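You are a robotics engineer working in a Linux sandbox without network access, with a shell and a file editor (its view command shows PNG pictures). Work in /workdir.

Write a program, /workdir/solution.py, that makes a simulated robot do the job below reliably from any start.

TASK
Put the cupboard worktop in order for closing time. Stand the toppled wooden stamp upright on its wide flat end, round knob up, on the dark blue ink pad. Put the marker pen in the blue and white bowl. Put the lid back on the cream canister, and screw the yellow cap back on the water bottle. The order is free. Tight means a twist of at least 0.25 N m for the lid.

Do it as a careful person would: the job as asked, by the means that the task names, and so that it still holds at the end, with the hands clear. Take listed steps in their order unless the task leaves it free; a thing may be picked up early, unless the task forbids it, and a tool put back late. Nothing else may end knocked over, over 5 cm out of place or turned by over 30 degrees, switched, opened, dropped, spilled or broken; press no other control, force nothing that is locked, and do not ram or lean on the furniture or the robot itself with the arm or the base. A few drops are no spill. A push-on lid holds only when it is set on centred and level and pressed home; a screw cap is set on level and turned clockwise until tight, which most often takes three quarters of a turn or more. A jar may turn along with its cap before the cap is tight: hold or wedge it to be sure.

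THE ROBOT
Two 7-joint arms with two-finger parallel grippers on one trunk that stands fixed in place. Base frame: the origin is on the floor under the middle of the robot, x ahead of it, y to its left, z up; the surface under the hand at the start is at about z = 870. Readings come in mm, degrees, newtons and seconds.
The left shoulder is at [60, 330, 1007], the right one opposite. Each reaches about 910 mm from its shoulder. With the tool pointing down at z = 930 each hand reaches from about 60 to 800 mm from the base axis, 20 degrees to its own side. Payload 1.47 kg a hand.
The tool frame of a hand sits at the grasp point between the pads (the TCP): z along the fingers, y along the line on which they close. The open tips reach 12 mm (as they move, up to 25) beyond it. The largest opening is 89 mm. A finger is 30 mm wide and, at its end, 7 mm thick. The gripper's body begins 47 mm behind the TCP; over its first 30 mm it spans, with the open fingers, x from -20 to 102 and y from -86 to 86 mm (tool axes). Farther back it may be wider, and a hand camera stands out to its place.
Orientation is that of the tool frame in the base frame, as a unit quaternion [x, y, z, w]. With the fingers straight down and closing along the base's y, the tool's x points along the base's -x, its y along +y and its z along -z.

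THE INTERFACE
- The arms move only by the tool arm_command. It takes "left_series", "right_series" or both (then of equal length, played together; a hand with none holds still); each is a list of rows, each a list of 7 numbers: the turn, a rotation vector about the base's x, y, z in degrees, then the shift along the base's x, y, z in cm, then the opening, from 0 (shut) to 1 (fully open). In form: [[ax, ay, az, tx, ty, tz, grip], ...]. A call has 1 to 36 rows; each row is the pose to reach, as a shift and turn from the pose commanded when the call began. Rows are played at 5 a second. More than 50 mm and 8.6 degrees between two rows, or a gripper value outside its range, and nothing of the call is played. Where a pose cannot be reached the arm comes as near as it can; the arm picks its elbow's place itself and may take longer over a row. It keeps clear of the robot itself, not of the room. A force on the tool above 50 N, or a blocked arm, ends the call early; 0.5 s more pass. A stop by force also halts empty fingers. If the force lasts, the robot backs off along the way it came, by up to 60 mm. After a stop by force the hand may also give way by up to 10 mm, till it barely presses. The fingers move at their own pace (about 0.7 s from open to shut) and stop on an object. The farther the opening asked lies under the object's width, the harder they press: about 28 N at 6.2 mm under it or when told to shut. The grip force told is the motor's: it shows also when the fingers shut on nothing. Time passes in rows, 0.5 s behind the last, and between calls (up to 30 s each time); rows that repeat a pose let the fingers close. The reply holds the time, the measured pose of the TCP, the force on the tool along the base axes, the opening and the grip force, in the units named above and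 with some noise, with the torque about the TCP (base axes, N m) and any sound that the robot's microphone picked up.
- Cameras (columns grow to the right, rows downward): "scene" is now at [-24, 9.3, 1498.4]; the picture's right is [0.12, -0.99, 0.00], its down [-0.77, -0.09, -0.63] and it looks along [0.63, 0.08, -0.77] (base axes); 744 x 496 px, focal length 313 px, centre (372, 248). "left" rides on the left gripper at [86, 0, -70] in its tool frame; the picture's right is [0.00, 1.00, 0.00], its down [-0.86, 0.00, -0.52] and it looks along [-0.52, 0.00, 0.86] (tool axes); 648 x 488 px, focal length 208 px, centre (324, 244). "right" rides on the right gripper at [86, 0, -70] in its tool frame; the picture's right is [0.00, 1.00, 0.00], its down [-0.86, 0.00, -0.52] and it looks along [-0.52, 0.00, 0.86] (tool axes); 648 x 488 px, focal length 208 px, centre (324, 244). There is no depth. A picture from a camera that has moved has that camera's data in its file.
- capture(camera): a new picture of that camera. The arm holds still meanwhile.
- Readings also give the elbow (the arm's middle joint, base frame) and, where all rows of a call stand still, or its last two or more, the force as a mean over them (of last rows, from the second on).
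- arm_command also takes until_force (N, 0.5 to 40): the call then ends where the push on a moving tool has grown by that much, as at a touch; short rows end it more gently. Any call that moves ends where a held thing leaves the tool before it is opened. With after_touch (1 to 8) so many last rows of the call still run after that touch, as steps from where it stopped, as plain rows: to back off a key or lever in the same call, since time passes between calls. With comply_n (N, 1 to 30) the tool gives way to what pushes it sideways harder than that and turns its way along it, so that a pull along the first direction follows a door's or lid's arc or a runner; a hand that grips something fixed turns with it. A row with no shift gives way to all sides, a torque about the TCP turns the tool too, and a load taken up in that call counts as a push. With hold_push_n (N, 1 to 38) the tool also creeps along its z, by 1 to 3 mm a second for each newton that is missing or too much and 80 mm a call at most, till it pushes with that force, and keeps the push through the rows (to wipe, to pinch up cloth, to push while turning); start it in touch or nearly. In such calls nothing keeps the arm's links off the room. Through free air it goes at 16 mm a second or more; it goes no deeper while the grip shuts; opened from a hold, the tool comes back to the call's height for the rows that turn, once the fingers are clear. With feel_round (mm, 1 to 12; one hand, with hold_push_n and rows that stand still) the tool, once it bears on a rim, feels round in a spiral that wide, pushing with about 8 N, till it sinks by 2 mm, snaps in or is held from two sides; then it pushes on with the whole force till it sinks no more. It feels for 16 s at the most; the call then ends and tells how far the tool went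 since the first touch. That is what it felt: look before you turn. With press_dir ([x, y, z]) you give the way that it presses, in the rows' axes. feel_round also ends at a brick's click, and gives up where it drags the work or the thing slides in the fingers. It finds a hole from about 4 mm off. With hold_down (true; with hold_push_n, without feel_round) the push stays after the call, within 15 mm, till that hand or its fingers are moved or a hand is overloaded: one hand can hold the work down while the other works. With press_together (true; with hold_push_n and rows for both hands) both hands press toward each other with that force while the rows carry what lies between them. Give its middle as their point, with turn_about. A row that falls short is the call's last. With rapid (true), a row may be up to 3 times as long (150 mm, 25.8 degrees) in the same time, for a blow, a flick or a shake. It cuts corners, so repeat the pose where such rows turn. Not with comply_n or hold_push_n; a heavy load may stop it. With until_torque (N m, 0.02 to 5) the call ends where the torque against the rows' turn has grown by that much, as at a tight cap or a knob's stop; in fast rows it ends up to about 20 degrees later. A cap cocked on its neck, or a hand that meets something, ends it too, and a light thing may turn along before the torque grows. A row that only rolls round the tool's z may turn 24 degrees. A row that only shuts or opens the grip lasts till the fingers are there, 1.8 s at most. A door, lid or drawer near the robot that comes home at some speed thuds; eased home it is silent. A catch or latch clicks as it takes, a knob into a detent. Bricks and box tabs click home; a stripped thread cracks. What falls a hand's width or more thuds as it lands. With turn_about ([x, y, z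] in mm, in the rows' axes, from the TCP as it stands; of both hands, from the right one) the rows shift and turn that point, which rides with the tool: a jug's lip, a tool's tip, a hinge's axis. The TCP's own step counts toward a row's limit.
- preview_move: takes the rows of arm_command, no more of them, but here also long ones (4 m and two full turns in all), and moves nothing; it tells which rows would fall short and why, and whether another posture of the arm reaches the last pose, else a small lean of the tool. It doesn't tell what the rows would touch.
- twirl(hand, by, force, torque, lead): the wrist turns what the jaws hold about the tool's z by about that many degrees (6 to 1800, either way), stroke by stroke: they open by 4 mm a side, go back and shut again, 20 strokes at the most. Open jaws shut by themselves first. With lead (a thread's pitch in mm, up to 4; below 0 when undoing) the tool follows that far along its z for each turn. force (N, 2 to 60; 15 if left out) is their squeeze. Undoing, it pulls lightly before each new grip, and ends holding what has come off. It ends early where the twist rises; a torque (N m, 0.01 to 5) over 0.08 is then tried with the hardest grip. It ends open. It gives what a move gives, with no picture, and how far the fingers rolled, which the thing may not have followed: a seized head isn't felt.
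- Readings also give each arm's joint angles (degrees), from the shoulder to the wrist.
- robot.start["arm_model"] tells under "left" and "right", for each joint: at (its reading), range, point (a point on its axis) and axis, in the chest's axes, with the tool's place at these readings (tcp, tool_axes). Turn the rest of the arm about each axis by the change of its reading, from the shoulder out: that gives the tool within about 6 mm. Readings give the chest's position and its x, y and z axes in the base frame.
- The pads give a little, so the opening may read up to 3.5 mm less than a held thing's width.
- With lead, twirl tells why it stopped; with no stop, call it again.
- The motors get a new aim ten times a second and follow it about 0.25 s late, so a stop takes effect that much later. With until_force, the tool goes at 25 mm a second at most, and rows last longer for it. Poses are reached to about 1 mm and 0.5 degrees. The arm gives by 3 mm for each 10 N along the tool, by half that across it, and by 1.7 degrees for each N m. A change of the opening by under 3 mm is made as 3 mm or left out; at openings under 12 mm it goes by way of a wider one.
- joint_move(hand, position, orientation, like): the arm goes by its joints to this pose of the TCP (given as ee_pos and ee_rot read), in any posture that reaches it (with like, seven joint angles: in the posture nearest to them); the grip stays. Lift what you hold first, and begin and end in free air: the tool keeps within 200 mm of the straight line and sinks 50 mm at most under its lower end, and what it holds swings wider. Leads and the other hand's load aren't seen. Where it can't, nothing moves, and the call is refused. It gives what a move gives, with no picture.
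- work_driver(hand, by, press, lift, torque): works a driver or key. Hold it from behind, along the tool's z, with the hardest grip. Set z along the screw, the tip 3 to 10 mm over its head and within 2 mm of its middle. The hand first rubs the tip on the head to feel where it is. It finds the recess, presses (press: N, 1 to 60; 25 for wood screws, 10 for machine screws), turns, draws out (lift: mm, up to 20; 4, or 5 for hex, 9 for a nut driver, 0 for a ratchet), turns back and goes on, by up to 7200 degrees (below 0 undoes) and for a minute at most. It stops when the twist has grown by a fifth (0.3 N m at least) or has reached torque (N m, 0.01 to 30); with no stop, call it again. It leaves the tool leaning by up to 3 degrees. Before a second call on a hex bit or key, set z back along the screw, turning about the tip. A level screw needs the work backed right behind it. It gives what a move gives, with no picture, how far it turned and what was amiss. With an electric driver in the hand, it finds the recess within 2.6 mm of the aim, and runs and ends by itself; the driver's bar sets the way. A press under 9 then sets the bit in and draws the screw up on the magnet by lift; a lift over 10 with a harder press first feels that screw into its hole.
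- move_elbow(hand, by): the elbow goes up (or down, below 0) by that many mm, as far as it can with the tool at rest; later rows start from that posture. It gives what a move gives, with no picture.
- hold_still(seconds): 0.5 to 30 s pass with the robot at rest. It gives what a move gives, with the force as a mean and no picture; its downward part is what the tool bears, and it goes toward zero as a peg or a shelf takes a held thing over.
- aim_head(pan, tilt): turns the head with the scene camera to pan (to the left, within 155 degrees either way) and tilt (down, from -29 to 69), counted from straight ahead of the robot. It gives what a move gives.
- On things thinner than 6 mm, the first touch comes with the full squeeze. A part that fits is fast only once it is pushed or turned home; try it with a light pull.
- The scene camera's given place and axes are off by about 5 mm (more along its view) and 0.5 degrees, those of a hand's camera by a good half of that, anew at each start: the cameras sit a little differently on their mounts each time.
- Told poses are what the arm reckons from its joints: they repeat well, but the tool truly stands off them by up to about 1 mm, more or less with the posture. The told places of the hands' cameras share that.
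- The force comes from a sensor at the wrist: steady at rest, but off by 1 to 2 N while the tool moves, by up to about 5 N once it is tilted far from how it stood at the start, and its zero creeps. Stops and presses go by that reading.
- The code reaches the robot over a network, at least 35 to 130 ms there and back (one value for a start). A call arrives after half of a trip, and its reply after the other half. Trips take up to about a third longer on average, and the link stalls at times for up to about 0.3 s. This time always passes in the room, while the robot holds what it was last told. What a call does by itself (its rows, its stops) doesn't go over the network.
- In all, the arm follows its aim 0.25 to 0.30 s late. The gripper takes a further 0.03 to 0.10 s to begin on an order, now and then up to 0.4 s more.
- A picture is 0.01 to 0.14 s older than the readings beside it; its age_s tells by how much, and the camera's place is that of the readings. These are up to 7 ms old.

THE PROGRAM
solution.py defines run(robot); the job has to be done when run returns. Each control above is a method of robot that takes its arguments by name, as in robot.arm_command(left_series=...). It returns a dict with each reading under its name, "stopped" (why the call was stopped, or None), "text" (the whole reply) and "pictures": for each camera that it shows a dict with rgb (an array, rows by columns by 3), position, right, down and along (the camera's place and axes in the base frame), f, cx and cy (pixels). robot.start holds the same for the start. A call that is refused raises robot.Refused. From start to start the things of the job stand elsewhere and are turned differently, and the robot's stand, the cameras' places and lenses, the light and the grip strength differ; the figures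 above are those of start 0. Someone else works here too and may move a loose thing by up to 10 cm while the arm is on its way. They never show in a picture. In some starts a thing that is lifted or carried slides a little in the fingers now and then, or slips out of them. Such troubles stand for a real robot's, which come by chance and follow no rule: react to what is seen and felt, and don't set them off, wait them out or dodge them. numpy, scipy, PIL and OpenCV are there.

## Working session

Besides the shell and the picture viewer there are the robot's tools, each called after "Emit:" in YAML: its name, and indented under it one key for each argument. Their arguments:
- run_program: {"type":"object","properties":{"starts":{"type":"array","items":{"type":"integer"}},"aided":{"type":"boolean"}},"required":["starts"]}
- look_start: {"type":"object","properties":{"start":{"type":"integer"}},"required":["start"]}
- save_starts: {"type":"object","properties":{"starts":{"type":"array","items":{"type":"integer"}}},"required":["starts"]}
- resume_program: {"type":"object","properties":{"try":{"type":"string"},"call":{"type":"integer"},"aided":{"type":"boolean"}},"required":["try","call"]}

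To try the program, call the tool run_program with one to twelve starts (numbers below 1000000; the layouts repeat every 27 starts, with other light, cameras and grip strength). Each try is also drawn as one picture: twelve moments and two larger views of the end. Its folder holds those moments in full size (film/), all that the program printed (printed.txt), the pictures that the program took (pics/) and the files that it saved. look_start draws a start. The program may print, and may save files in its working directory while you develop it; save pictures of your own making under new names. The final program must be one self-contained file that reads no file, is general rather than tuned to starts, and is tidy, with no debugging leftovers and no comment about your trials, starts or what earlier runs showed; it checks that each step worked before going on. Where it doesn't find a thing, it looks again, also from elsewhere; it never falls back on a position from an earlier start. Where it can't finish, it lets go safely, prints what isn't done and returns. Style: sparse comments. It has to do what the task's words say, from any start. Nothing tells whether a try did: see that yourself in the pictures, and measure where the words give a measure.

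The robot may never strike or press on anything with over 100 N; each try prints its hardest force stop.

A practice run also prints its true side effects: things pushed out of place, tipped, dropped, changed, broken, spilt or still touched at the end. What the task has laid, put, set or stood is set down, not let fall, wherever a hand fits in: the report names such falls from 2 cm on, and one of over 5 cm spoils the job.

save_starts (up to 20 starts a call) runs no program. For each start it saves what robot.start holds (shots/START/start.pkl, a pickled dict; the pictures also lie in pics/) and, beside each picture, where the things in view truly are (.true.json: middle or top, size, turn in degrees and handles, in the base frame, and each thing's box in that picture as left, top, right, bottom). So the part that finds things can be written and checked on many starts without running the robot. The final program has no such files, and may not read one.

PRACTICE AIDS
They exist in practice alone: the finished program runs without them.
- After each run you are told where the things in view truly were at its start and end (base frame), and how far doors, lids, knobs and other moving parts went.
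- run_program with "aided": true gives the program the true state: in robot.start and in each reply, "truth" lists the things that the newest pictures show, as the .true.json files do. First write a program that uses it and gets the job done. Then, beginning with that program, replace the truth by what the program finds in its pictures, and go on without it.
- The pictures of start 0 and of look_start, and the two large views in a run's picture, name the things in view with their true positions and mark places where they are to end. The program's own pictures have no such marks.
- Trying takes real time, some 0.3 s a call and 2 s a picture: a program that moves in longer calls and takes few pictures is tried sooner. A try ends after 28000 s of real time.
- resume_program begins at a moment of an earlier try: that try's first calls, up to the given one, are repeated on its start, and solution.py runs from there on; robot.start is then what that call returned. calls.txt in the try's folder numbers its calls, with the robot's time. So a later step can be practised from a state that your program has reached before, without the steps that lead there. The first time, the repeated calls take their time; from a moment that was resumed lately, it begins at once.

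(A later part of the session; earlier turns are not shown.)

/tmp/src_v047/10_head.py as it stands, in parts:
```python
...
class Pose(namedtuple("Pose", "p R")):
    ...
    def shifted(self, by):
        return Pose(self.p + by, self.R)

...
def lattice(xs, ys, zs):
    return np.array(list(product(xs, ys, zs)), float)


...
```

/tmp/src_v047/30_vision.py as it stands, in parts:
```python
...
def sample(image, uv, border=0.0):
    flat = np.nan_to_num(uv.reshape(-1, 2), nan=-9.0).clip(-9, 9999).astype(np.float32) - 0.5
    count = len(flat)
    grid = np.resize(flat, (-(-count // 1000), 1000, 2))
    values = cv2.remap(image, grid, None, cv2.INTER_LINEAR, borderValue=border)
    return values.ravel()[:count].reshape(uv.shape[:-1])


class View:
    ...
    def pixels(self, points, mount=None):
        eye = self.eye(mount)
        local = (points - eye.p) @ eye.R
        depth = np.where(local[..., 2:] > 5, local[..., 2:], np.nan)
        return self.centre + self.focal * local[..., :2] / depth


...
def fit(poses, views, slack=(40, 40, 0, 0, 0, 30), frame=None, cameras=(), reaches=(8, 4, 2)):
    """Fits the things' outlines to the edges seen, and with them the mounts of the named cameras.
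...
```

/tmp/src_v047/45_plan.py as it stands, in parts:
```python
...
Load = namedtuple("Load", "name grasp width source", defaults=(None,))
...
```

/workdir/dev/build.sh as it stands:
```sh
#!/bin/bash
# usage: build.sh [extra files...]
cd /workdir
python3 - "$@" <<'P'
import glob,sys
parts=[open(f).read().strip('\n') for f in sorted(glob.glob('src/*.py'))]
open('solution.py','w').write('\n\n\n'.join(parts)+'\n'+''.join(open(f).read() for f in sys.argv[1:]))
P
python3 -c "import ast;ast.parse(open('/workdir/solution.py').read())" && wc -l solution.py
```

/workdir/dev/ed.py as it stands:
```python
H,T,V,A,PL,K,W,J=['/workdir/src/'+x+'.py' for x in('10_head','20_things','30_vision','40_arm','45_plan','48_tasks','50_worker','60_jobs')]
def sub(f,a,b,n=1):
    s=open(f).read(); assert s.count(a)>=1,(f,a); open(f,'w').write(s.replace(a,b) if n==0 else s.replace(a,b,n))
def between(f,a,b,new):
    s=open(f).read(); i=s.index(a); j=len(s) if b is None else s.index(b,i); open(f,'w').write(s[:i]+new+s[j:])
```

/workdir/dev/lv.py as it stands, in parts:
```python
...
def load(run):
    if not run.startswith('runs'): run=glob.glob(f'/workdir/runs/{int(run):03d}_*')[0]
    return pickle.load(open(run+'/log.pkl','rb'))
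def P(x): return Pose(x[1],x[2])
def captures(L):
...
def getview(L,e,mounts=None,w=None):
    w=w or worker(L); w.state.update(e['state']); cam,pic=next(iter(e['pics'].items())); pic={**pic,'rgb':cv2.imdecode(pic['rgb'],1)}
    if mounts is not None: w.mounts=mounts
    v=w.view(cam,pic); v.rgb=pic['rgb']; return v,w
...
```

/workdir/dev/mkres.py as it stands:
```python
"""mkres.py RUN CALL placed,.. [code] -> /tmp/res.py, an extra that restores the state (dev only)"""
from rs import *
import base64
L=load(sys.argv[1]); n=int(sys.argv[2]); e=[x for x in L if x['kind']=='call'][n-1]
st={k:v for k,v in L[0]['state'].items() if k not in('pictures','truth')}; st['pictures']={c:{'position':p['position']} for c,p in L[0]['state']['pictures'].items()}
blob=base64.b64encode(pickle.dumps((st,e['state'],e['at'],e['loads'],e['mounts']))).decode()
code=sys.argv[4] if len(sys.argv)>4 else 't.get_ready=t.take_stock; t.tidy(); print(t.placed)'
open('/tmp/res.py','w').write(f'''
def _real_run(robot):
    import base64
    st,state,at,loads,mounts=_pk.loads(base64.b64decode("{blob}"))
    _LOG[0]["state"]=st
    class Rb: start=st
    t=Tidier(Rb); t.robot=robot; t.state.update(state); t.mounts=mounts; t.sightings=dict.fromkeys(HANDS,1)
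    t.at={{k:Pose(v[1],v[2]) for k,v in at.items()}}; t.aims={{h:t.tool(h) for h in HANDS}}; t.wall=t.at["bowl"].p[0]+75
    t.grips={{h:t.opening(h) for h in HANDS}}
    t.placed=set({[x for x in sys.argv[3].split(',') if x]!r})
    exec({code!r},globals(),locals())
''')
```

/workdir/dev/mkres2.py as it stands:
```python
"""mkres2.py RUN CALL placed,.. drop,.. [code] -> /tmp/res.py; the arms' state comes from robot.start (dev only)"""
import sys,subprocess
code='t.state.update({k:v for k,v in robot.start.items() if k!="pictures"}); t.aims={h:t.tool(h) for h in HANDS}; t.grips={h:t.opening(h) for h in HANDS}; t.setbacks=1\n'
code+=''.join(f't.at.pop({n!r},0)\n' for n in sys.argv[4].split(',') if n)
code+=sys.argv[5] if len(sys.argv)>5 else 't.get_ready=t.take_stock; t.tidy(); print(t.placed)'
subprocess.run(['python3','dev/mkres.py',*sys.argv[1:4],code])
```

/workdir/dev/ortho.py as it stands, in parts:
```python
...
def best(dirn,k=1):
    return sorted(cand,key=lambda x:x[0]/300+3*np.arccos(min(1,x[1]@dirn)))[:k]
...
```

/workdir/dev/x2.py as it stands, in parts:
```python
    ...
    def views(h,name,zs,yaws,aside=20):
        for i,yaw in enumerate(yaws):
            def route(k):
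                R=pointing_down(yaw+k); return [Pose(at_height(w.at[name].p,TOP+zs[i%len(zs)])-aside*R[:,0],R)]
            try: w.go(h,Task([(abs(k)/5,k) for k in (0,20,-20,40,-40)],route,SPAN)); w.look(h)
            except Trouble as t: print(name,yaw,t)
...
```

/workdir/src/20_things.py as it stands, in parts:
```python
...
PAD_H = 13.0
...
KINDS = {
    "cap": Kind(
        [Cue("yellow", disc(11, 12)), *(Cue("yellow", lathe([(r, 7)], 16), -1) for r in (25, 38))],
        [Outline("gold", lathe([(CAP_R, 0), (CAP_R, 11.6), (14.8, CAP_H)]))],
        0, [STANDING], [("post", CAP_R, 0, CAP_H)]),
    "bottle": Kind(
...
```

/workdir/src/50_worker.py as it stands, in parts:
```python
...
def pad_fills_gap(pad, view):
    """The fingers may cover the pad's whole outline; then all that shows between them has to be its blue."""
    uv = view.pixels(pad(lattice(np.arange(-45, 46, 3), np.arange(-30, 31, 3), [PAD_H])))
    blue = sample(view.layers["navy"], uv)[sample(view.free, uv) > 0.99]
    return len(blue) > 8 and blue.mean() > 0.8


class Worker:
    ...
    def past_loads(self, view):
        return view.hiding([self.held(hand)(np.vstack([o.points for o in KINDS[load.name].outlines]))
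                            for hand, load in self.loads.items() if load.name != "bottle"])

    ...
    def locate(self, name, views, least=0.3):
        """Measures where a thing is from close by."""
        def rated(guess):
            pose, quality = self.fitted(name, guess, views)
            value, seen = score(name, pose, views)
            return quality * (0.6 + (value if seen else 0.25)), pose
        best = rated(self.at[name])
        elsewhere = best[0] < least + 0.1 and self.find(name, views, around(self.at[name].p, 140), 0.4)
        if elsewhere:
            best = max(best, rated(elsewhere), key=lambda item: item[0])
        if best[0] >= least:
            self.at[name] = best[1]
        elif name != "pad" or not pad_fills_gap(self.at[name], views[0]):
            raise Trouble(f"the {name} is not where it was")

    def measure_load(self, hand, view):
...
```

```bash
cd /workdir; cat > dev/pg.py <<'E'
from lv import *
for run in sys.argv[1:]:
    L=load(run)
    caps=captures(L)
    idx={id(e):n for n,e,_ in caps}
    last=None
    for e in L:
        if e['kind']=='call' and e['pics']: last=e
        if e['kind']=='out' and e['fn']=='locate' and e['args'][0]=='pad':
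            v,w=getview(L,last,e['mounts']); w.at={k:P(x) for k,x in e['at'].items()}
            w.loads={h:Load(l[1],P(l[2]),l[3]) for h,l in e['loads'].items()}
            v=w.past_loads(v); out=[]
            for sh in [(0,0),(30,0),(-30,0),(0,30),(0,-30),(70,0),(-70,0),(0,70),(0,-70)]:
                pad=w.at['pad'].shifted(np.array([*sh,0.]))
                uv=v.pixels(pad(lattice(np.arange(-45,46,3),np.arange(-30,31,3),[PAD_H])))
                fr=sample(v.free,uv)>0.99
                n=sample(v.layers['navy'],uv)[fr]; b=sample(v.layers['black'],uv)[fr]
                out.append(f'{n.mean():.2f}/{np.maximum(n,b>0.9).mean():.2f}' if fr.sum()>8 else '-')
            print(run[5:],idx[id(last)],*out)
E
cd dev; python3 pg.py $(cd ..; for d in runs/05*_* runs/04[0-9]_* runs/03[0-9]_*; do [ -f $d/log.pkl ] && echo /workdir/$d | sed 's,/workdir/,,'; done | head -30 | sed 's,^,,' ) 2>&1 | tail -5; cd ..; python3 dev/pg.py $(for d in runs/05*_* runs/04[0-9]_* runs/03[0-9]_*; do [ -f $d/log.pkl ] && echo $d; done | head -40) 2>&1 | tail -50
```

```text
    L=load(run)
  File "/workdir/dev/lv.py", line 5, in load
    return pickle.load(open(run+'/log.pkl','rb'))
                       ~~~~^^^^^^^^^^^^^^^^^^^^^
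FileNotFoundError: [Errno 2] No such file or directory: 'runs/050_start402/log.pkl'
051_start402 157 0.05/0.79 0.15/0.71 0.02/0.46 0.00/0.35 0.22/0.76 0.05/0.36 0.00/0.53 0.00/0.00 0.15/0.28
051_start402 196 0.04/0.57 0.12/0.59 0.02/0.26 0.00/0.16 0.24/0.76 0.03/0.25 0.00/0.39 0.00/0.00 0.18/0.38
051_start402 235 0.98/1.00 0.71/0.82 0.82/0.86 0.95/1.00 0.62/0.71 0.56/0.69 0.00/0.40 0.00/0.00 0.26/0.36
042_start316 203 0.92/0.95 0.91/0.92 0.97/0.98 0.90/0.93 0.99/1.00 - 0.00/0.42 0.78/0.81 -
042_start318 136 0.92/0.95 0.90/0.93 0.94/0.97 0.91/0.94 0.96/1.00 0.00/0.00 0.00/1.00 0.74/0.76 -
043_start316 133 0.93/0.95 0.93/0.95 0.97/0.98 0.92/0.95 0.98/1.00 - 0.00/0.47 0.77/0.78 -
043_start343 137 0.95/0.98 0.95/0.99 0.99/1.00 0.94/0.98 0.99/1.00 0.67/0.83 0.00/0.49 0.91/0.98 0.16/0.38
046_start324 136 0.86/0.89 0.87/0.89 0.93/0.97 0.85/0.88 0.96/1.00 0.84/0.89 0.00/1.00 - -
046_start330 135 0.98/1.00 0.97/1.00 0.97/1.00 0.99/1.00 0.85/1.00 0.00/0.00 1.00/1.00 - -
046_start339 139 0.99/0.99 0.97/0.97 1.00/1.00 1.00/1.00 0.99/1.00 - - 0.04/0.04 0.00/0.00
046_start345 135 0.97/1.00 0.97/1.00 0.97/1.00 0.97/1.00 0.94/1.00 0.00/0.00 0.00/1.00 1.00/1.00 -
048_start402 165 0.11/0.64 0.14/0.63 0.04/0.33 0.01/0.22 0.26/0.78 0.04/0.25 0.01/0.34 0.00/0.00 0.24/0.44
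048_start409 143 0.97/0.99 0.68/0.74 0.91/0.93 0.95/0.98 0.83/0.89 0.00/0.00 0.00/0.16 0.00/0.00 0.72/0.75
032_start40 145 1.00/1.00 0.77/0.79 0.77/0.77 1.00/1.00 0.68/0.71 0.00/0.00 0.00/0.00 0.00/0.00 0.55/0.62
032_start41 138 0.96/0.99 0.73/0.75 0.86/0.90 0.74/0.80 0.87/0.95 0.00/0.00 0.00/0.00 0.60/0.64 -
032_start42 140 0.30/0.48 0.23/0.40 0.23/0.45 0.19/0.28 0.38/0.64 0.00/0.22 0.00/1.00 0.00/0.00 0.32/0.54
032_start43 162 0.12/0.77 0.00/0.72 0.35/0.64 0.02/0.48 0.28/0.71 0.00/0.61 0.36/0.48 0.00/0.14 0.18/0.30
032_start44 178 1.00/1.00 0.96/0.96 0.74/0.74 1.00/1.00 0.73/0.74 0.00/0.22 0.10/0.10 0.00/0.27 0.32/0.45
032_start45 138 0.98/1.00 0.92/1.00 0.63/0.65 0.87/0.94 0.73/0.80 0.00/0.27 0.00/0.00 0.00/0.00 0.57/0.65
032_start46 141 0.93/1.00 0.70/0.86 0.82/0.92 0.75/0.87 0.84/1.00 0.16/0.34 0.00/0.59 0.71/0.80 0.31/0.63
032_start47 137 1.00/1.00 0.98/0.98 0.64/0.68 1.00/1.00 0.67/0.77 0.00/0.00 0.35/0.36 0.00/0.00 0.55/0.78
032_start48 136 0.97/1.00 0.87/0.97 0.69/0.70 0.92/1.00 0.80/0.84 0.00/0.02 0.00/0.27 - 0.68/0.73
032_start49 135 1.00/1.00 1.00/1.00 1.00/1.00 - 0.69/0.78 0.02/0.02 0.01/0.95 0.00/0.00 0.00/0.24
032_start50 159 0.97/1.00 0.79/0.91 0.90/0.92 0.59/0.63 0.95/1.00 0.08/0.48 0.57/0.69 0.00/0.09 0.00/0.00
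032_start53 143 1.00/1.00 0.00/0.57 0.43/0.43 0.44/0.44 0.96/0.96 0.00/0.62 0.00/0.00 0.00/0.00 0.47/0.47
033_start51 149 1.00/1.00 0.60/0.77 0.49/0.49 0.00/0.00 0.52/0.67 0.38/0.48 0.00/0.19 0.00/0.00 0.21/0.45
033_start52 138 1.00/1.00 0.46/0.52 0.06/0.38 0.20/0.20 0.61/0.70 0.04/0.09 0.00/0.51 0.00/0.00 0.36/0.39
033_start54 158 0.91/0.98 0.69/0.82 0.82/0.90 0.69/0.78 0.79/0.98 0.20/0.24 0.19/0.75 0.46/0.56 -
033_start55 134 1.00/1.00 0.79/0.84 0.67/0.67 1.00/1.00 0.69/0.72 0.55/0.55 0.08/0.25 - 0.54/0.56
033_start56 138 0.99/0.99 0.72/0.77 0.99/0.99 1.00/1.00 0.76/0.82 0.28/0.39 0.00/0.12 0.00/0.00 0.64/0.70
033_start57 134 1.00/1.00 0.47/0.68 1.00/1.00 0.47/0.54 0.67/0.83 0.25/0.43 0.00/0.74 0.00/0.00 0.26/0.26
033_start58 147 0.99/1.00 0.66/0.72 0.94/0.95 0.95/0.95 0.77/0.82 0.00/0.00 0.00/0.71 0.00/0.00 0.61/0.66
033_start59 139 0.96/1.00 0.85/0.92 0.78/0.81 0.89/1.00 0.92/0.96 0.00/0.00 0.00/0.23 - 0.88/0.90
033_start60 164 0.33/0.56 0.16/0.39 0.30/0.36 0.48/0.63 0.08/0.23 0.18/0.30 0.15/0.16 0.27/0.33 0.00/0.00
033_start61 171 1.00/1.00 0.47/0.77 0.12/0.12 0.54/0.54 0.76/0.94 0.00/0.33 0.00/0.00 0.00/0.00 0.51/0.80
033_start62 132 0.98/1.00 0.99/1.00 0.98/1.00 0.54/0.58 0.88/1.00 0.25/0.35 0.35/0.85 0.00/0.02 0.00/0.00
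033_start63 136 0.24/0.50 0.13/0.37 0.23/0.32 0.43/0.62 0.04/0.18 0.02/0.11 0.09/0.39 0.46/0.54 0.00/0.00
034_start64 145 0.99/1.00 0.65/0.85 0.99/1.00 0.95/0.97 0.86/0.86 0.00/0.39 0.00/0.21 0.01/0.01 0.73/0.74
```

```bash
cd /workdir; cat > dev/pg.py <<'E'
from lv import *
KINDS['dim']=KINDS['pad']._replace(outlines=[KINDS['pad'].outlines[0]._replace(colour='black')])
for run in sys.argv[1:]:
    L=load(run)
    caps=captures(L)
    idx={id(e):n for n,e,_ in caps}
    last=None
    for e in L:
        if e['kind']=='call' and e['pics']: last=e
        if e['kind']=='out' and e['fn']=='locate' and e['args'][0]=='pad':
            v,w=getview(L,last,e['mounts']); w.at={k:P(x) for k,x in e['at'].items()}
            w.loads={h:Load(l[1],P(l[2]),l[3]) for h,l in e['loads'].items()}
            v=w.past_loads(v); out=[]
            q=fit({'pad':w.at['pad']},[v])[1]['pad']
            for sh in [(0,0),(20,0),(-20,0),(0,20),(0,-20),(50,0),(-50,0),(0,50),(0,-50)]:
                pad=w.at['pad'].shifted(np.array([*sh,0.]))
                p,qq=fit({'dim':pad},[v],(3,3,0,0,0,2),reaches=(4,2))
                out.append(f"{qq['dim']:.2f}")
            print(run[5:],idx[id(last)],f'navy {q:.2f} |',*out)
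E
python3 dev/pg.py $(for d in runs/05*_* runs/04[0-9]_* runs/03[0-9]_*; do [ -f $d/log.pkl ] && echo $d; done | head -40) 2>&1 | tail -50
```

```text
051_start402 157 navy 0.33 | 0.41 0.00 0.00 0.02 0.00 0.00 0.00 0.00 0.00
051_start402 196 navy 0.28 | 0.30 0.16 0.00 0.21 0.11 0.02 0.00 0.00 0.00
051_start402 235 navy 0.94 | 0.32 0.00 0.00 0.00 0.00 0.00 0.00 0.00 0.00
042_start316 203 navy 0.50 | 0.50 0.00 0.12 0.00 0.00 0.14 0.00 0.00 0.00
042_start318 136 navy 0.50 | 0.00 0.00 0.00 0.00 0.14 0.00 0.00 0.00 0.00
043_start316 133 navy 0.50 | 0.50 0.00 0.00 0.00 0.17 0.14 0.00 0.00 0.00
043_start343 137 navy 0.67 | 0.00 0.00 0.10 0.00 0.22 0.00 0.00 0.00 0.00
046_start324 136 navy 0.00 | 0.00 0.00 0.25 0.00 0.17 0.14 0.00 0.00 0.00
046_start330 135 navy 0.00 | 0.00 0.00 0.00 0.00 0.00 0.00 0.00 0.00 0.00
046_start339 139 navy 0.00 | 0.00 0.00 0.00 0.00 0.00 0.00 0.00 0.00 0.00
046_start345 135 navy 0.00 | 0.00 0.00 0.00 0.00 0.00 0.00 0.00 0.12 0.00
048_start402 165 navy 0.34 | 0.39 0.07 0.00 0.15 0.08 0.00 0.00 0.00 0.00
048_start409 143 navy 0.95 | 0.40 0.40 0.30 0.00 0.38 0.00 0.00 0.00 0.12
032_start40 145 navy 0.96 | 0.55 0.24 0.39 0.14 0.33 0.00 0.15 0.00 0.30
032_start41 138 navy 0.89 | 0.94 0.00 0.00 0.40 0.00 0.00 0.00 0.07 0.00
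032_start42 140 navy 0.00 | 0.00 0.00 0.00 0.00 0.00 0.00 0.00 0.00 0.33
032_start43 162 navy 0.59 | 0.34 0.00 0.00 0.07 0.00 0.00 0.00 0.00 0.00
032_start44 178 navy 0.91 | 0.91 0.00 0.00 0.00 0.00 0.00 0.00 0.00 0.00
032_start45 138 navy 0.92 | 0.46 0.00 0.00 0.08 0.55 0.00 0.00 0.00 0.04
032_start46 141 navy 0.94 | 0.35 0.00 0.00 0.00 0.00 0.00 0.00 0.00 0.00
032_start47 137 navy 0.95 | 0.50 0.00 0.09 0.00 0.08 0.00 0.00 0.00 0.00
032_start48 136 navy 0.97 | 0.52 0.00 0.00 0.00 0.10 0.00 0.12 0.00 0.04
032_start49 135 navy 0.91 | 0.91 0.91 0.92 0.00 0.00 0.26 0.35 0.00 0.00
032_start50 159 navy 0.96 | 0.87 0.00 0.00 0.05 0.05 0.00 0.00 0.06 0.00
032_start53 143 navy 0.90 | 0.90 0.00 0.00 0.53 0.75 0.19 0.00 0.00 0.00
033_start51 149 navy 0.94 | 0.00 0.00 0.00 0.00 0.00 0.00 0.00 0.00 0.00
033_start52 138 navy 0.95 | 0.25 0.00 0.00 0.00 0.00 0.00 0.00 0.00 0.00
033_start54 158 navy 0.89 | 0.71 0.00 0.00 0.08 0.00 0.04 0.00 0.00 0.00
033_start55 134 navy 0.95 | 0.55 0.00 0.00 0.00 0.00 0.00 0.03 0.00 0.00
033_start56 138 navy 0.95 | 0.41 0.00 0.00 0.00 0.00 0.00 0.00 0.00 0.00
033_start57 134 navy 0.95 | 0.14 0.00 0.00 0.00 0.00 0.00 0.08 0.03 0.00
033_start58 147 navy 0.96 | 0.42 0.40 0.35 0.00 0.33 0.00 0.00 0.00 0.00
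033_start59 139 navy 0.95 | 0.65 0.00 0.00 0.26 0.62 0.00 0.00 0.00 0.00
033_start60 164 navy 0.38 | 0.59 0.18 0.00 0.24 0.25 0.00 0.00 0.00 0.00
033_start61 171 navy 0.95 | 0.05 0.00 0.00 0.00 0.00 0.00 0.00 0.00 0.00
033_start62 132 navy 0.94 | 0.84 0.52 0.64 0.00 0.00 0.00 0.33 0.00 0.00
033_start63 136 navy 0.50 | 0.22 0.00 0.00 0.00 0.00 0.00 0.00 0.00 0.00
034_start64 145 navy 0.96 | 0.38 0.43 0.20 0.00 0.00 0.00 0.00 0.00 0.00
```

```bash
cd /workdir/dev; python3 - <<'E'
from ed import *
sub(W,'''        if best[0] >= least:
            self.at[name] = best[1]
        elif name != "pad" or not pad_fills_gap(self.at[name], views[0]):
''','''        if best[0] >= least:
            self.at[name] = best[1]
        # Seen at a low angle against the light, the pad keeps little of its blue.
        elif name != "pad" or not (best[0] > least / 2 or pad_fills_gap(self.at[name], views[0])):
''')
E
cd ..; python3 dev/mkres2.py runs/048_start409 167 lid,pen,stamp cap >/dev/null && dev/build.sh dev/log.py /tmp/res.py
```

```text
1938 solution.py
```

Emit:
resume_program:
  try: "047_start409"
  call: 204
  aided: true

```text
start 409: the program ran to its end; ended at 699 s after 153 calls; force stops 0; side effects: none; picture: runs/052_start409/film.png
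truly, at the start (base frame, mm): rubber stamp middle [369.0, 265.0, 886.0], turned 100.0 degrees; ink pad middle [299.0, 173.0, 876.0], turned 81.0 degrees; water bottle middle [496.0, 124.0, 976.0], turned -143.0 degrees; canister middle [409.0, -346.0, 937.0], turned -142.0 degrees; marker pen middle [403.0, -97.0, 879.0], turned 174.0 degrees; cereal bowl middle [737.0, -90.0, 904.0], turned -79.0 degrees; lid middle [392.0, -50.0, 876.0], turned 90.0 degrees; lid middle [612.0, -250.0, 892.0], turned 90.0 degrees
truly, at the end (base frame, mm): rubber stamp middle [300.0, 175.0, 922.0], turned -9.0 degrees; ink pad middle [299.0, 173.0, 876.0], turned 81.0 degrees; water bottle middle [495.0, 125.0, 976.0], turned -142.0 degrees; canister middle [410.0, -346.0, 937.0], turned -143.0 degrees; marker pen middle [754.0, -75.0, 919.0], turned 42.0 degrees; cereal bowl middle [737.0, -90.0, 904.0], turned -79.0 degrees; lid middle [410.0, -346.0, 1013.0], turned -105.0 degrees; lid middle [495.0, 125.0, 1080.0], turned -159.0 degrees; roll of bin bags middle [494.0, 280.0, 896.0], turned 90.0 degrees; microfibre cloth middle [449.0, 571.0, 873.0], its own corners [[623.0, 411.0, 873.0], [608.0, 734.0, 873.0], [285.0, 725.0, 874.0], [300.0, 402.0, 873.0]], 100% lying open; spray bottle trigger middle [712.0, 157.0, 1095.0], turned to -0.0 degrees (shut 0.0, open 20.0)
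truly, parts that move: spray bottle trigger turns from 0 (shut) to 20 (open) degrees: -0 at the start, -0 to -0 on the way, -0 at the end; right store cupboard door turns from 0 (shut) to 108 (open) degrees: 0 at the start, 0 to 0 on the way, 0 at the end
The cap lies upside down and is turned over first.
Trouble: the cap slipped out of the fingers.
The cap lies upside down and is turned over first.
{'pen', 'cap', 'stamp', 'lid'}
```

```bash
cd /workdir; python3 dev/lv.py runs/052_start409 t 0 260 | grep -v "capture\|> park" | cut -c1-190 | sed -n 14,150p
```

```text
   > approach left cap
 16 t 418.9 [cpu 6] arm_com l [323.5, 18.2, 1269.9] F[-0.2, -0.5, -0.1] op53.7   
 19 t 423.0 arm_com l [381.0, -50.8, 962.0] F[-0.1, -0.5, 0.1] op53.7   
      located cap [379.4 -48.9 876.6] err [-0.6  0.1  0.6]
 22 t 425.9 arm_com l [322.9, 18.7, 1270.2] F[-0.1, -0.6, -0.2] op53.7   
 23 t 430.6 arm_com l [419.9, 420.0, 1270.2] F[0.1, -0.4, 0.1] op88.8   
   > turn_cap_over
   > approach left cap
 24 t 435.1 [cpu 2] joint_m l [368.5, -48.8, 1215.0] F[0.0, -0.7, -0.4] op88.8   
 25 t 436.4 arm_com l [368.5, -48.8, 1215.2] F[-0.2, -0.5, -0.4] op45.6   
 28 t 439.8 arm_com l [368.2, -48.5, 967.9] F[-0.3, -0.5, -0.2] op45.6   
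      located cap [379.7 -49.6 876.6] err [-0.3 -0.6  0.6]
   > close_on left cap 31.2
 30 t 441.6 arm_com l [368.3, -49.8, 913.7] F[-0.2, -0.4, -0.2] op45.6   
 31 t 443.3 arm_com l [368.5, -49.9, 899.1] F[-0.5, -0.4, -0.4] op45.6 until_force=4  
 32 t 444.8 arm_com l [368.5, -49.9, 899.3] F[-0.2, -0.8, 0.2] op31.6   
 33 t 446.2 arm_com l [368.2, -49.7, 913.6] F[0.1, -0.6, -0.3] op0.0  stopped in row 3 (left hand): the held thing left the tool; the commanded pose is now the  
      TROUBLE turn_cap_over the cap slipped out of the fingers
      TROUBLE cap_bottle the cap slipped out of the fingers
   > recover
 34 t 447.6 arm_com l [368.4, -49.4, 983.7] F[-0.4, -0.4, -0.4] op0.0   
 35 t 449.6 arm_com l [368.2, -49.2, 1215.2] F[-0.1, -0.6, -0.3] op0.0   
 36 t 452.3 joint_m l [419.4, 420.0, 1270.3] F[-0.4, -0.3, -0.2] op0.0   
 37 t 453.7 arm_com l [419.5, 419.6, 1270.2] F[-0.2, -0.7, -0.4] op88.8   
   > take_stock
 41 t 459.2 arm_com l [434.9, 175.8, 1270.3] F[0.1, -0.3, 0.2] op88.8   
 42 t 460.4 arm_com l [434.8, 176.8, 1224.6] F[0.1, -0.6, -0.2] op88.8   
 44 t 462.0 arm_com l [434.9, 177.0, 1269.9] F[0.0, -0.2, -0.1] op88.8   
 45 t 466.6 arm_com l [420.3, 420.3, 1269.8] F[0.3, -0.4, -0.3] op88.8   
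 46 t 469.2 arm_com r [415.0, -139.0, 1270.0] F[0.1, -0.1, 0.5] op88.8   
 47 t 470.7 arm_com r [449.5, -119.6, 1224.5] F[0.0, -0.3, 0.2] op88.8   
 49 t 472.2 arm_com r [414.3, -139.2, 1270.4] F[-0.1, -0.1, 0.7] op88.8   
 50 t 474.4 arm_com r [420.0, -420.7, 1270.2] F[0.1, 0.0, 0.6] op88.8   
   > cap_bottle
   > cap_is_upturned
   > approach left cap
 51 t 485.5 [cpu 6] arm_com l [319.4, 17.8, 1270.5] F[-0.3, -0.3, -0.1] op54.0   
 54 t 489.6 arm_com l [376.4, -51.4, 961.5] F[-0.1, -0.3, 0.1] op54.0   
      located cap [377.  -49.  876.6] err [-1.   1.   0.6]
 57 t 492.5 arm_com l [318.9, 18.7, 1269.8] F[-0.2, -0.3, 0.2] op54.0   
 58 t 497.6 arm_com l [419.7, 420.2, 1270.1] F[-0.1, -0.2, 0.1] op88.8   
   > turn_cap_over
   > approach right cap
 59 t 503.7 [cpu 2] joint_m r [384.3, -56.4, 1214.8] F[0.0, 0.2, 0.7] op88.8   
 60 t 505.4 arm_com r [384.6, -56.6, 1215.0] F[-0.1, 0.1, 0.6] op45.9   
 63 t 508.8 arm_com r [384.3, -56.5, 967.4] F[-0.3, 0.4, 0.9] op45.9   
      located cap [377.9 -50.3 876.6] err [-0.1 -0.3  0.6]
   > close_on right cap 31.2
 65 t 510.6 arm_com r [385.5, -58.4, 913.7] F[-0.2, 0.0, 0.7] op45.9   
 66 t 512.3 arm_com r [385.5, -58.3, 898.7] F[0.0, 0.4, 0.8] op45.9 until_force=4  
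 67 t 513.8 arm_com r [385.5, -58.4, 898.8] F[0.0, 0.2, 1.2] op31.3   
 68 t 515.0 arm_com r [385.9, -58.6, 913.3] F[0.0, 0.2, 0.5] op31.3   
 69 t 517.7 arm_com r [373.0, -45.2, 916.6] F[0.0, -0.1, 0.6] op31.3   
 70 t 520.4 arm_com r [363.2, -34.9, 902.1] F[0.2, -0.6, 0.0] op31.3   
 71 t 521.6 arm_com r [363.0, -35.0, 902.1] F[0.1, -0.7, 0.1] op43.2   
 72 t 523.7 arm_com r [373.1, -45.2, 916.7] F[0.2, -0.2, 0.3] op43.2   
   > close_on right cap 31.2
 73 t 525.8 arm_com r [385.6, -58.6, 913.3] F[-0.1, 0.4, 0.9] op43.2   
 74 t 527.0 arm_com r [386.0, -58.1, 907.5] F[-0.2, 0.0, 1.2] op43.2 until_force=4  
 75 t 528.3 arm_com r [386.0, -58.1, 907.5] F[0.0, 0.1, 1.3] op31.6   
 76 t 529.4 arm_com r [385.7, -58.5, 913.6] F[-0.3, 0.4, 0.6] op31.6   
 77 t 532.0 arm_com r [373.0, -45.5, 916.2] F[-0.1, -0.1, 0.4] op31.6   
 78 t 534.7 arm_com r [362.5, -34.7, 901.6] F[0.2, 0.0, 0.0] op31.6   
 79 t 536.0 arm_com r [362.6, -34.9, 901.5] F[0.1, 0.1, -0.1] op43.2   
 80 t 538.0 arm_com r [373.6, -45.7, 916.0] F[0.0, -0.2, 0.6] op43.5   
   > take_stock
 81 t 540.6 arm_com r [374.0, -45.9, 1215.2] F[0.2, 0.1, 0.5] op43.5   
 82 t 544.7 joint_m r [420.4, -420.4, 1269.8] F[0.2, 0.1, 0.6] op43.5   
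 83 t 546.0 arm_com r [420.4, -420.2, 1269.8] F[0.2, 0.1, 0.8] op88.8   
 87 t 551.4 arm_com l [435.3, 176.0, 1269.7] F[0.2, -0.3, -0.3] op88.8   
 88 t 552.7 arm_com l [434.5, 176.2, 1224.9] F[0.3, -0.3, -0.3] op88.8   
 90 t 554.2 arm_com l [435.0, 176.9, 1269.5] F[0.4, -0.3, 0.0] op88.8   
 91 t 558.9 arm_com l [419.6, 420.6, 1269.8] F[0.2, -0.6, -0.3] op88.8   
 92 t 561.4 arm_com r [415.4, -139.0, 1269.1] F[0.1, -0.1, 0.2] op88.8   
 93 t 562.9 arm_com r [449.6, -120.0, 1224.4] F[-0.2, 0.1, 0.1] op88.8   
 95 t 564.4 arm_com r [414.4, -139.1, 1270.6] F[-0.2, 0.0, 0.5] op88.8   
 96 t 566.7 arm_com r [420.1, -420.3, 1269.8] F[0.1, 0.4, 0.6] op88.8   
   > cap_is_upturned
   > approach right cap
 97 t 574.9 [cpu 6] arm_com r [360.3, -61.2, 1269.5] F[-0.1, -0.1, 0.4] op54.0   
100 t 578.7 arm_com r [375.3, -47.8, 961.7] F[0.0, 0.1, 0.7] op54.0   
      located cap [376.6 -48.4 876.6] err [-0.4 -0.4  0.6]
103 t 581.6 arm_com r [360.4, -61.5, 1269.6] F[-0.1, -0.3, 0.3] op54.0   
104 t 584.3 arm_com r [420.3, -420.2, 1270.0] F[-0.2, 0.4, 0.9] op88.8   
   > choose_capping
   > approach right bottle
105 t 592.9 [cpu 4] joint_m r [498.4, 113.7, 1214.8] F[-0.3, 0.3, 0.8] op88.8   
106 t 593.8 arm_com r [498.5, 113.5, 1215.0] F[-0.2, 0.2, 0.8] op88.8   
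109 t 596.0 arm_com r [498.9, 113.6, 1108.3] F[-0.4, 0.1, 0.9] op88.8   
      located bottle [495.6 124.2 976.5] err [0.6 0.2 0.5]
111 t 597.4 arm_com r [499.2, 115.5, 1108.1] F[0.0, 0.4, 1.0] op88.8   
112 t 601.4 arm_com r [495.7, 124.2, 1036.8] F[-0.4, 0.2, 0.7] op88.8 until_force=4  
   > confirm right bottle 6
      located bottle [495.7 122.7 976.5] err [ 0.7 -1.3  0.5]
   > close_on right bottle 60.0
114 t 605.3 arm_com r [495.4, 124.4, 981.7] F[-0.1, 0.3, 0.7] op88.8 until_force=4  
115 t 607.1 arm_com r [495.7, 124.3, 982.1] F[0.1, 0.1, 0.9] op58.9   
   > take cap
   > approach left cap
116 t 611.5 arm_com l [318.4, 20.6, 1270.3] F[0.0, -0.6, -0.3] op54.0   
119 t 615.5 arm_com l [376.4, -48.5, 962.2] F[0.2, -0.7, -0.4] op54.0   
      located cap [377.  -48.9 876.6] err [-0.  -0.9  0.6]
   > close_on left cap 31.2
121 t 616.8 arm_com l [376.3, -48.6, 962.0] F[0.2, -0.5, -0.4] op54.0   
122 t 621.0 arm_com l [377.0, -49.2, 896.4] F[0.2, -0.4, 0.1] op54.0 until_force=4  
123 t 623.1 arm_com l [377.2, -49.0, 896.7] F[0.1, -0.6, -0.1] op31.3   
124 t 624.7 arm_com l [377.1, -48.9, 931.9] F[0.0, -0.5, -0.2] op31.3   
      load [-0.2  0.2 27.6] [180.   0.   0.] cap [376.9 -49.1 910.9] err [-0.1 -0.1 -1.1] lean 0.0 0
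   > set_cap_on left
   > approach left bottle
126 t 628.9 arm_com l [337.9, -2.1, 1252.8] F[0.3, -0.7, -0.3] op31.3   
127 t 631.7 arm_com l [452.4, 162.3, 1252.6] F[-0.3, -0.3, -0.2] op31.3   
130 t 633.9 arm_com l [489.4, 146.4, 1152.2] F[0.3, -0.1, 0.1] op31.3   
      load [-0.1  0.2 27.7] [180.  -0.   0.] cap [ 489.1  146.5 1131.1] err [ 0.1 -0.5 -0.9] lean 0.1 0
132 t 636.6 arm_com l [495.3, 122.8, 1122.4] F[0.2, -0.5, -0.1] op31.3 until_force=5  
133 t 637.7 arm_com l [496.3, 124.0, 1122.4] F[0.2, -0.6, -0.3] op31.3   
134 t 638.7 arm_com l [495.3, 123.1, 1123.2] F[0.2, -0.5, -0.1] op31.3   
135 t 641.5 arm_com l [495.7, 122.9, 1109.8] F[0.1, -0.1, 0.5] op31.3 until_force=4 stopped in row 11 (left hand): the force on the tool changed by as much as was asked; the  
   > cap_is_over_neck left
137 t 649.5 arm_com l [495.2, 125.4, 1103.4] F[0.5, -1.1, 0.3] op31.3 hold_push_n=8 feel_round=4 stopped in row 10 (left hand): it sank and bears again, or is held from two sides; the com {'
138 t 651.1 arm_com l [495.2, 125.2, 1103.4] F[0.3, -1.1, 2.5] op31.3 hold_push_n=2  
   > cap_is_over_neck left
   > screw_cap left
140 t 677.6 twirl l [495.0, 125.2, 1100.8] F[0.0, -0.3, -0.1] op47.2 by=900 the twist at the wrist rose to the torque asked for {'fingers rolled': 230.0, 'strokes': 4}
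141 t 678.7 arm_com l [495.1, 125.2, 1100.8] F[0.0, -0.4, 0.0] op47.2   
142 t 680.9 arm_com l [495.0, 124.9, 1135.7] F[0.2, -0.6, -0.1] op47.2 until_force=12  
143 t 682.3 arm_com l [494.9, 125.2, 1214.9] F[0.3, -0.8, -0.2] op47.2   
144 t 686.0 joint_m l [419.5, 420.5, 1270.1] F[-0.3, -0.2, -0.6] op47.2   
145 t 687.3 arm_com l [419.7, 420.2, 1270.0] F[0.0, -0.5, -0.4] op88.8   
146 t 688.8 arm_com r [495.5, 124.7, 982.1] F[-0.5, 0.4, 0.6] op88.8   
147 t 691.8 arm_com r [499.2, 116.3, 1111.9] F[-0.4, 0.1, 0.7] op88.8   
148 t 693.4 arm_com r [498.0, 117.5, 1215.0] F[-0.3, 0.0, 0.4] op88.8   
149 t 697.7 joint_m r [419.8, -420.0, 1270.0] F[-0.5, 0.1, 0.3] op88.8   
150 t 698.5 arm_com r [420.0, -420.0, 1270.2] F[-0.3, 0.1, 0.4] op88.8   
```

```bash
cd /workdir; dev/build.sh; python3 dev/unused.py; awk 'length>120' solution.py; grep -n "pickle\|_LOG\|truth\|open(" solution.py; cp solution.py /tmp/sol_v053.py; rm -rf /tmp/src_v053; cp -r src /tmp/src_v053
```

```text
1883 solution.py
local support row
local support row
def __call__
def __matmul__
def __init__
def __init__
def __init__
def __init__
name row 346
name row 356
long []
['print("The cap lies upside down and is turned over first.")', 'print("The lid lies upside down and is turned over first.")', 'print(f"The {name} is laid out in a clear place first.")', 'print(f"Trouble: {trouble}.")', 'print(f"Not done: the {name} is not {wanted}.")']
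```

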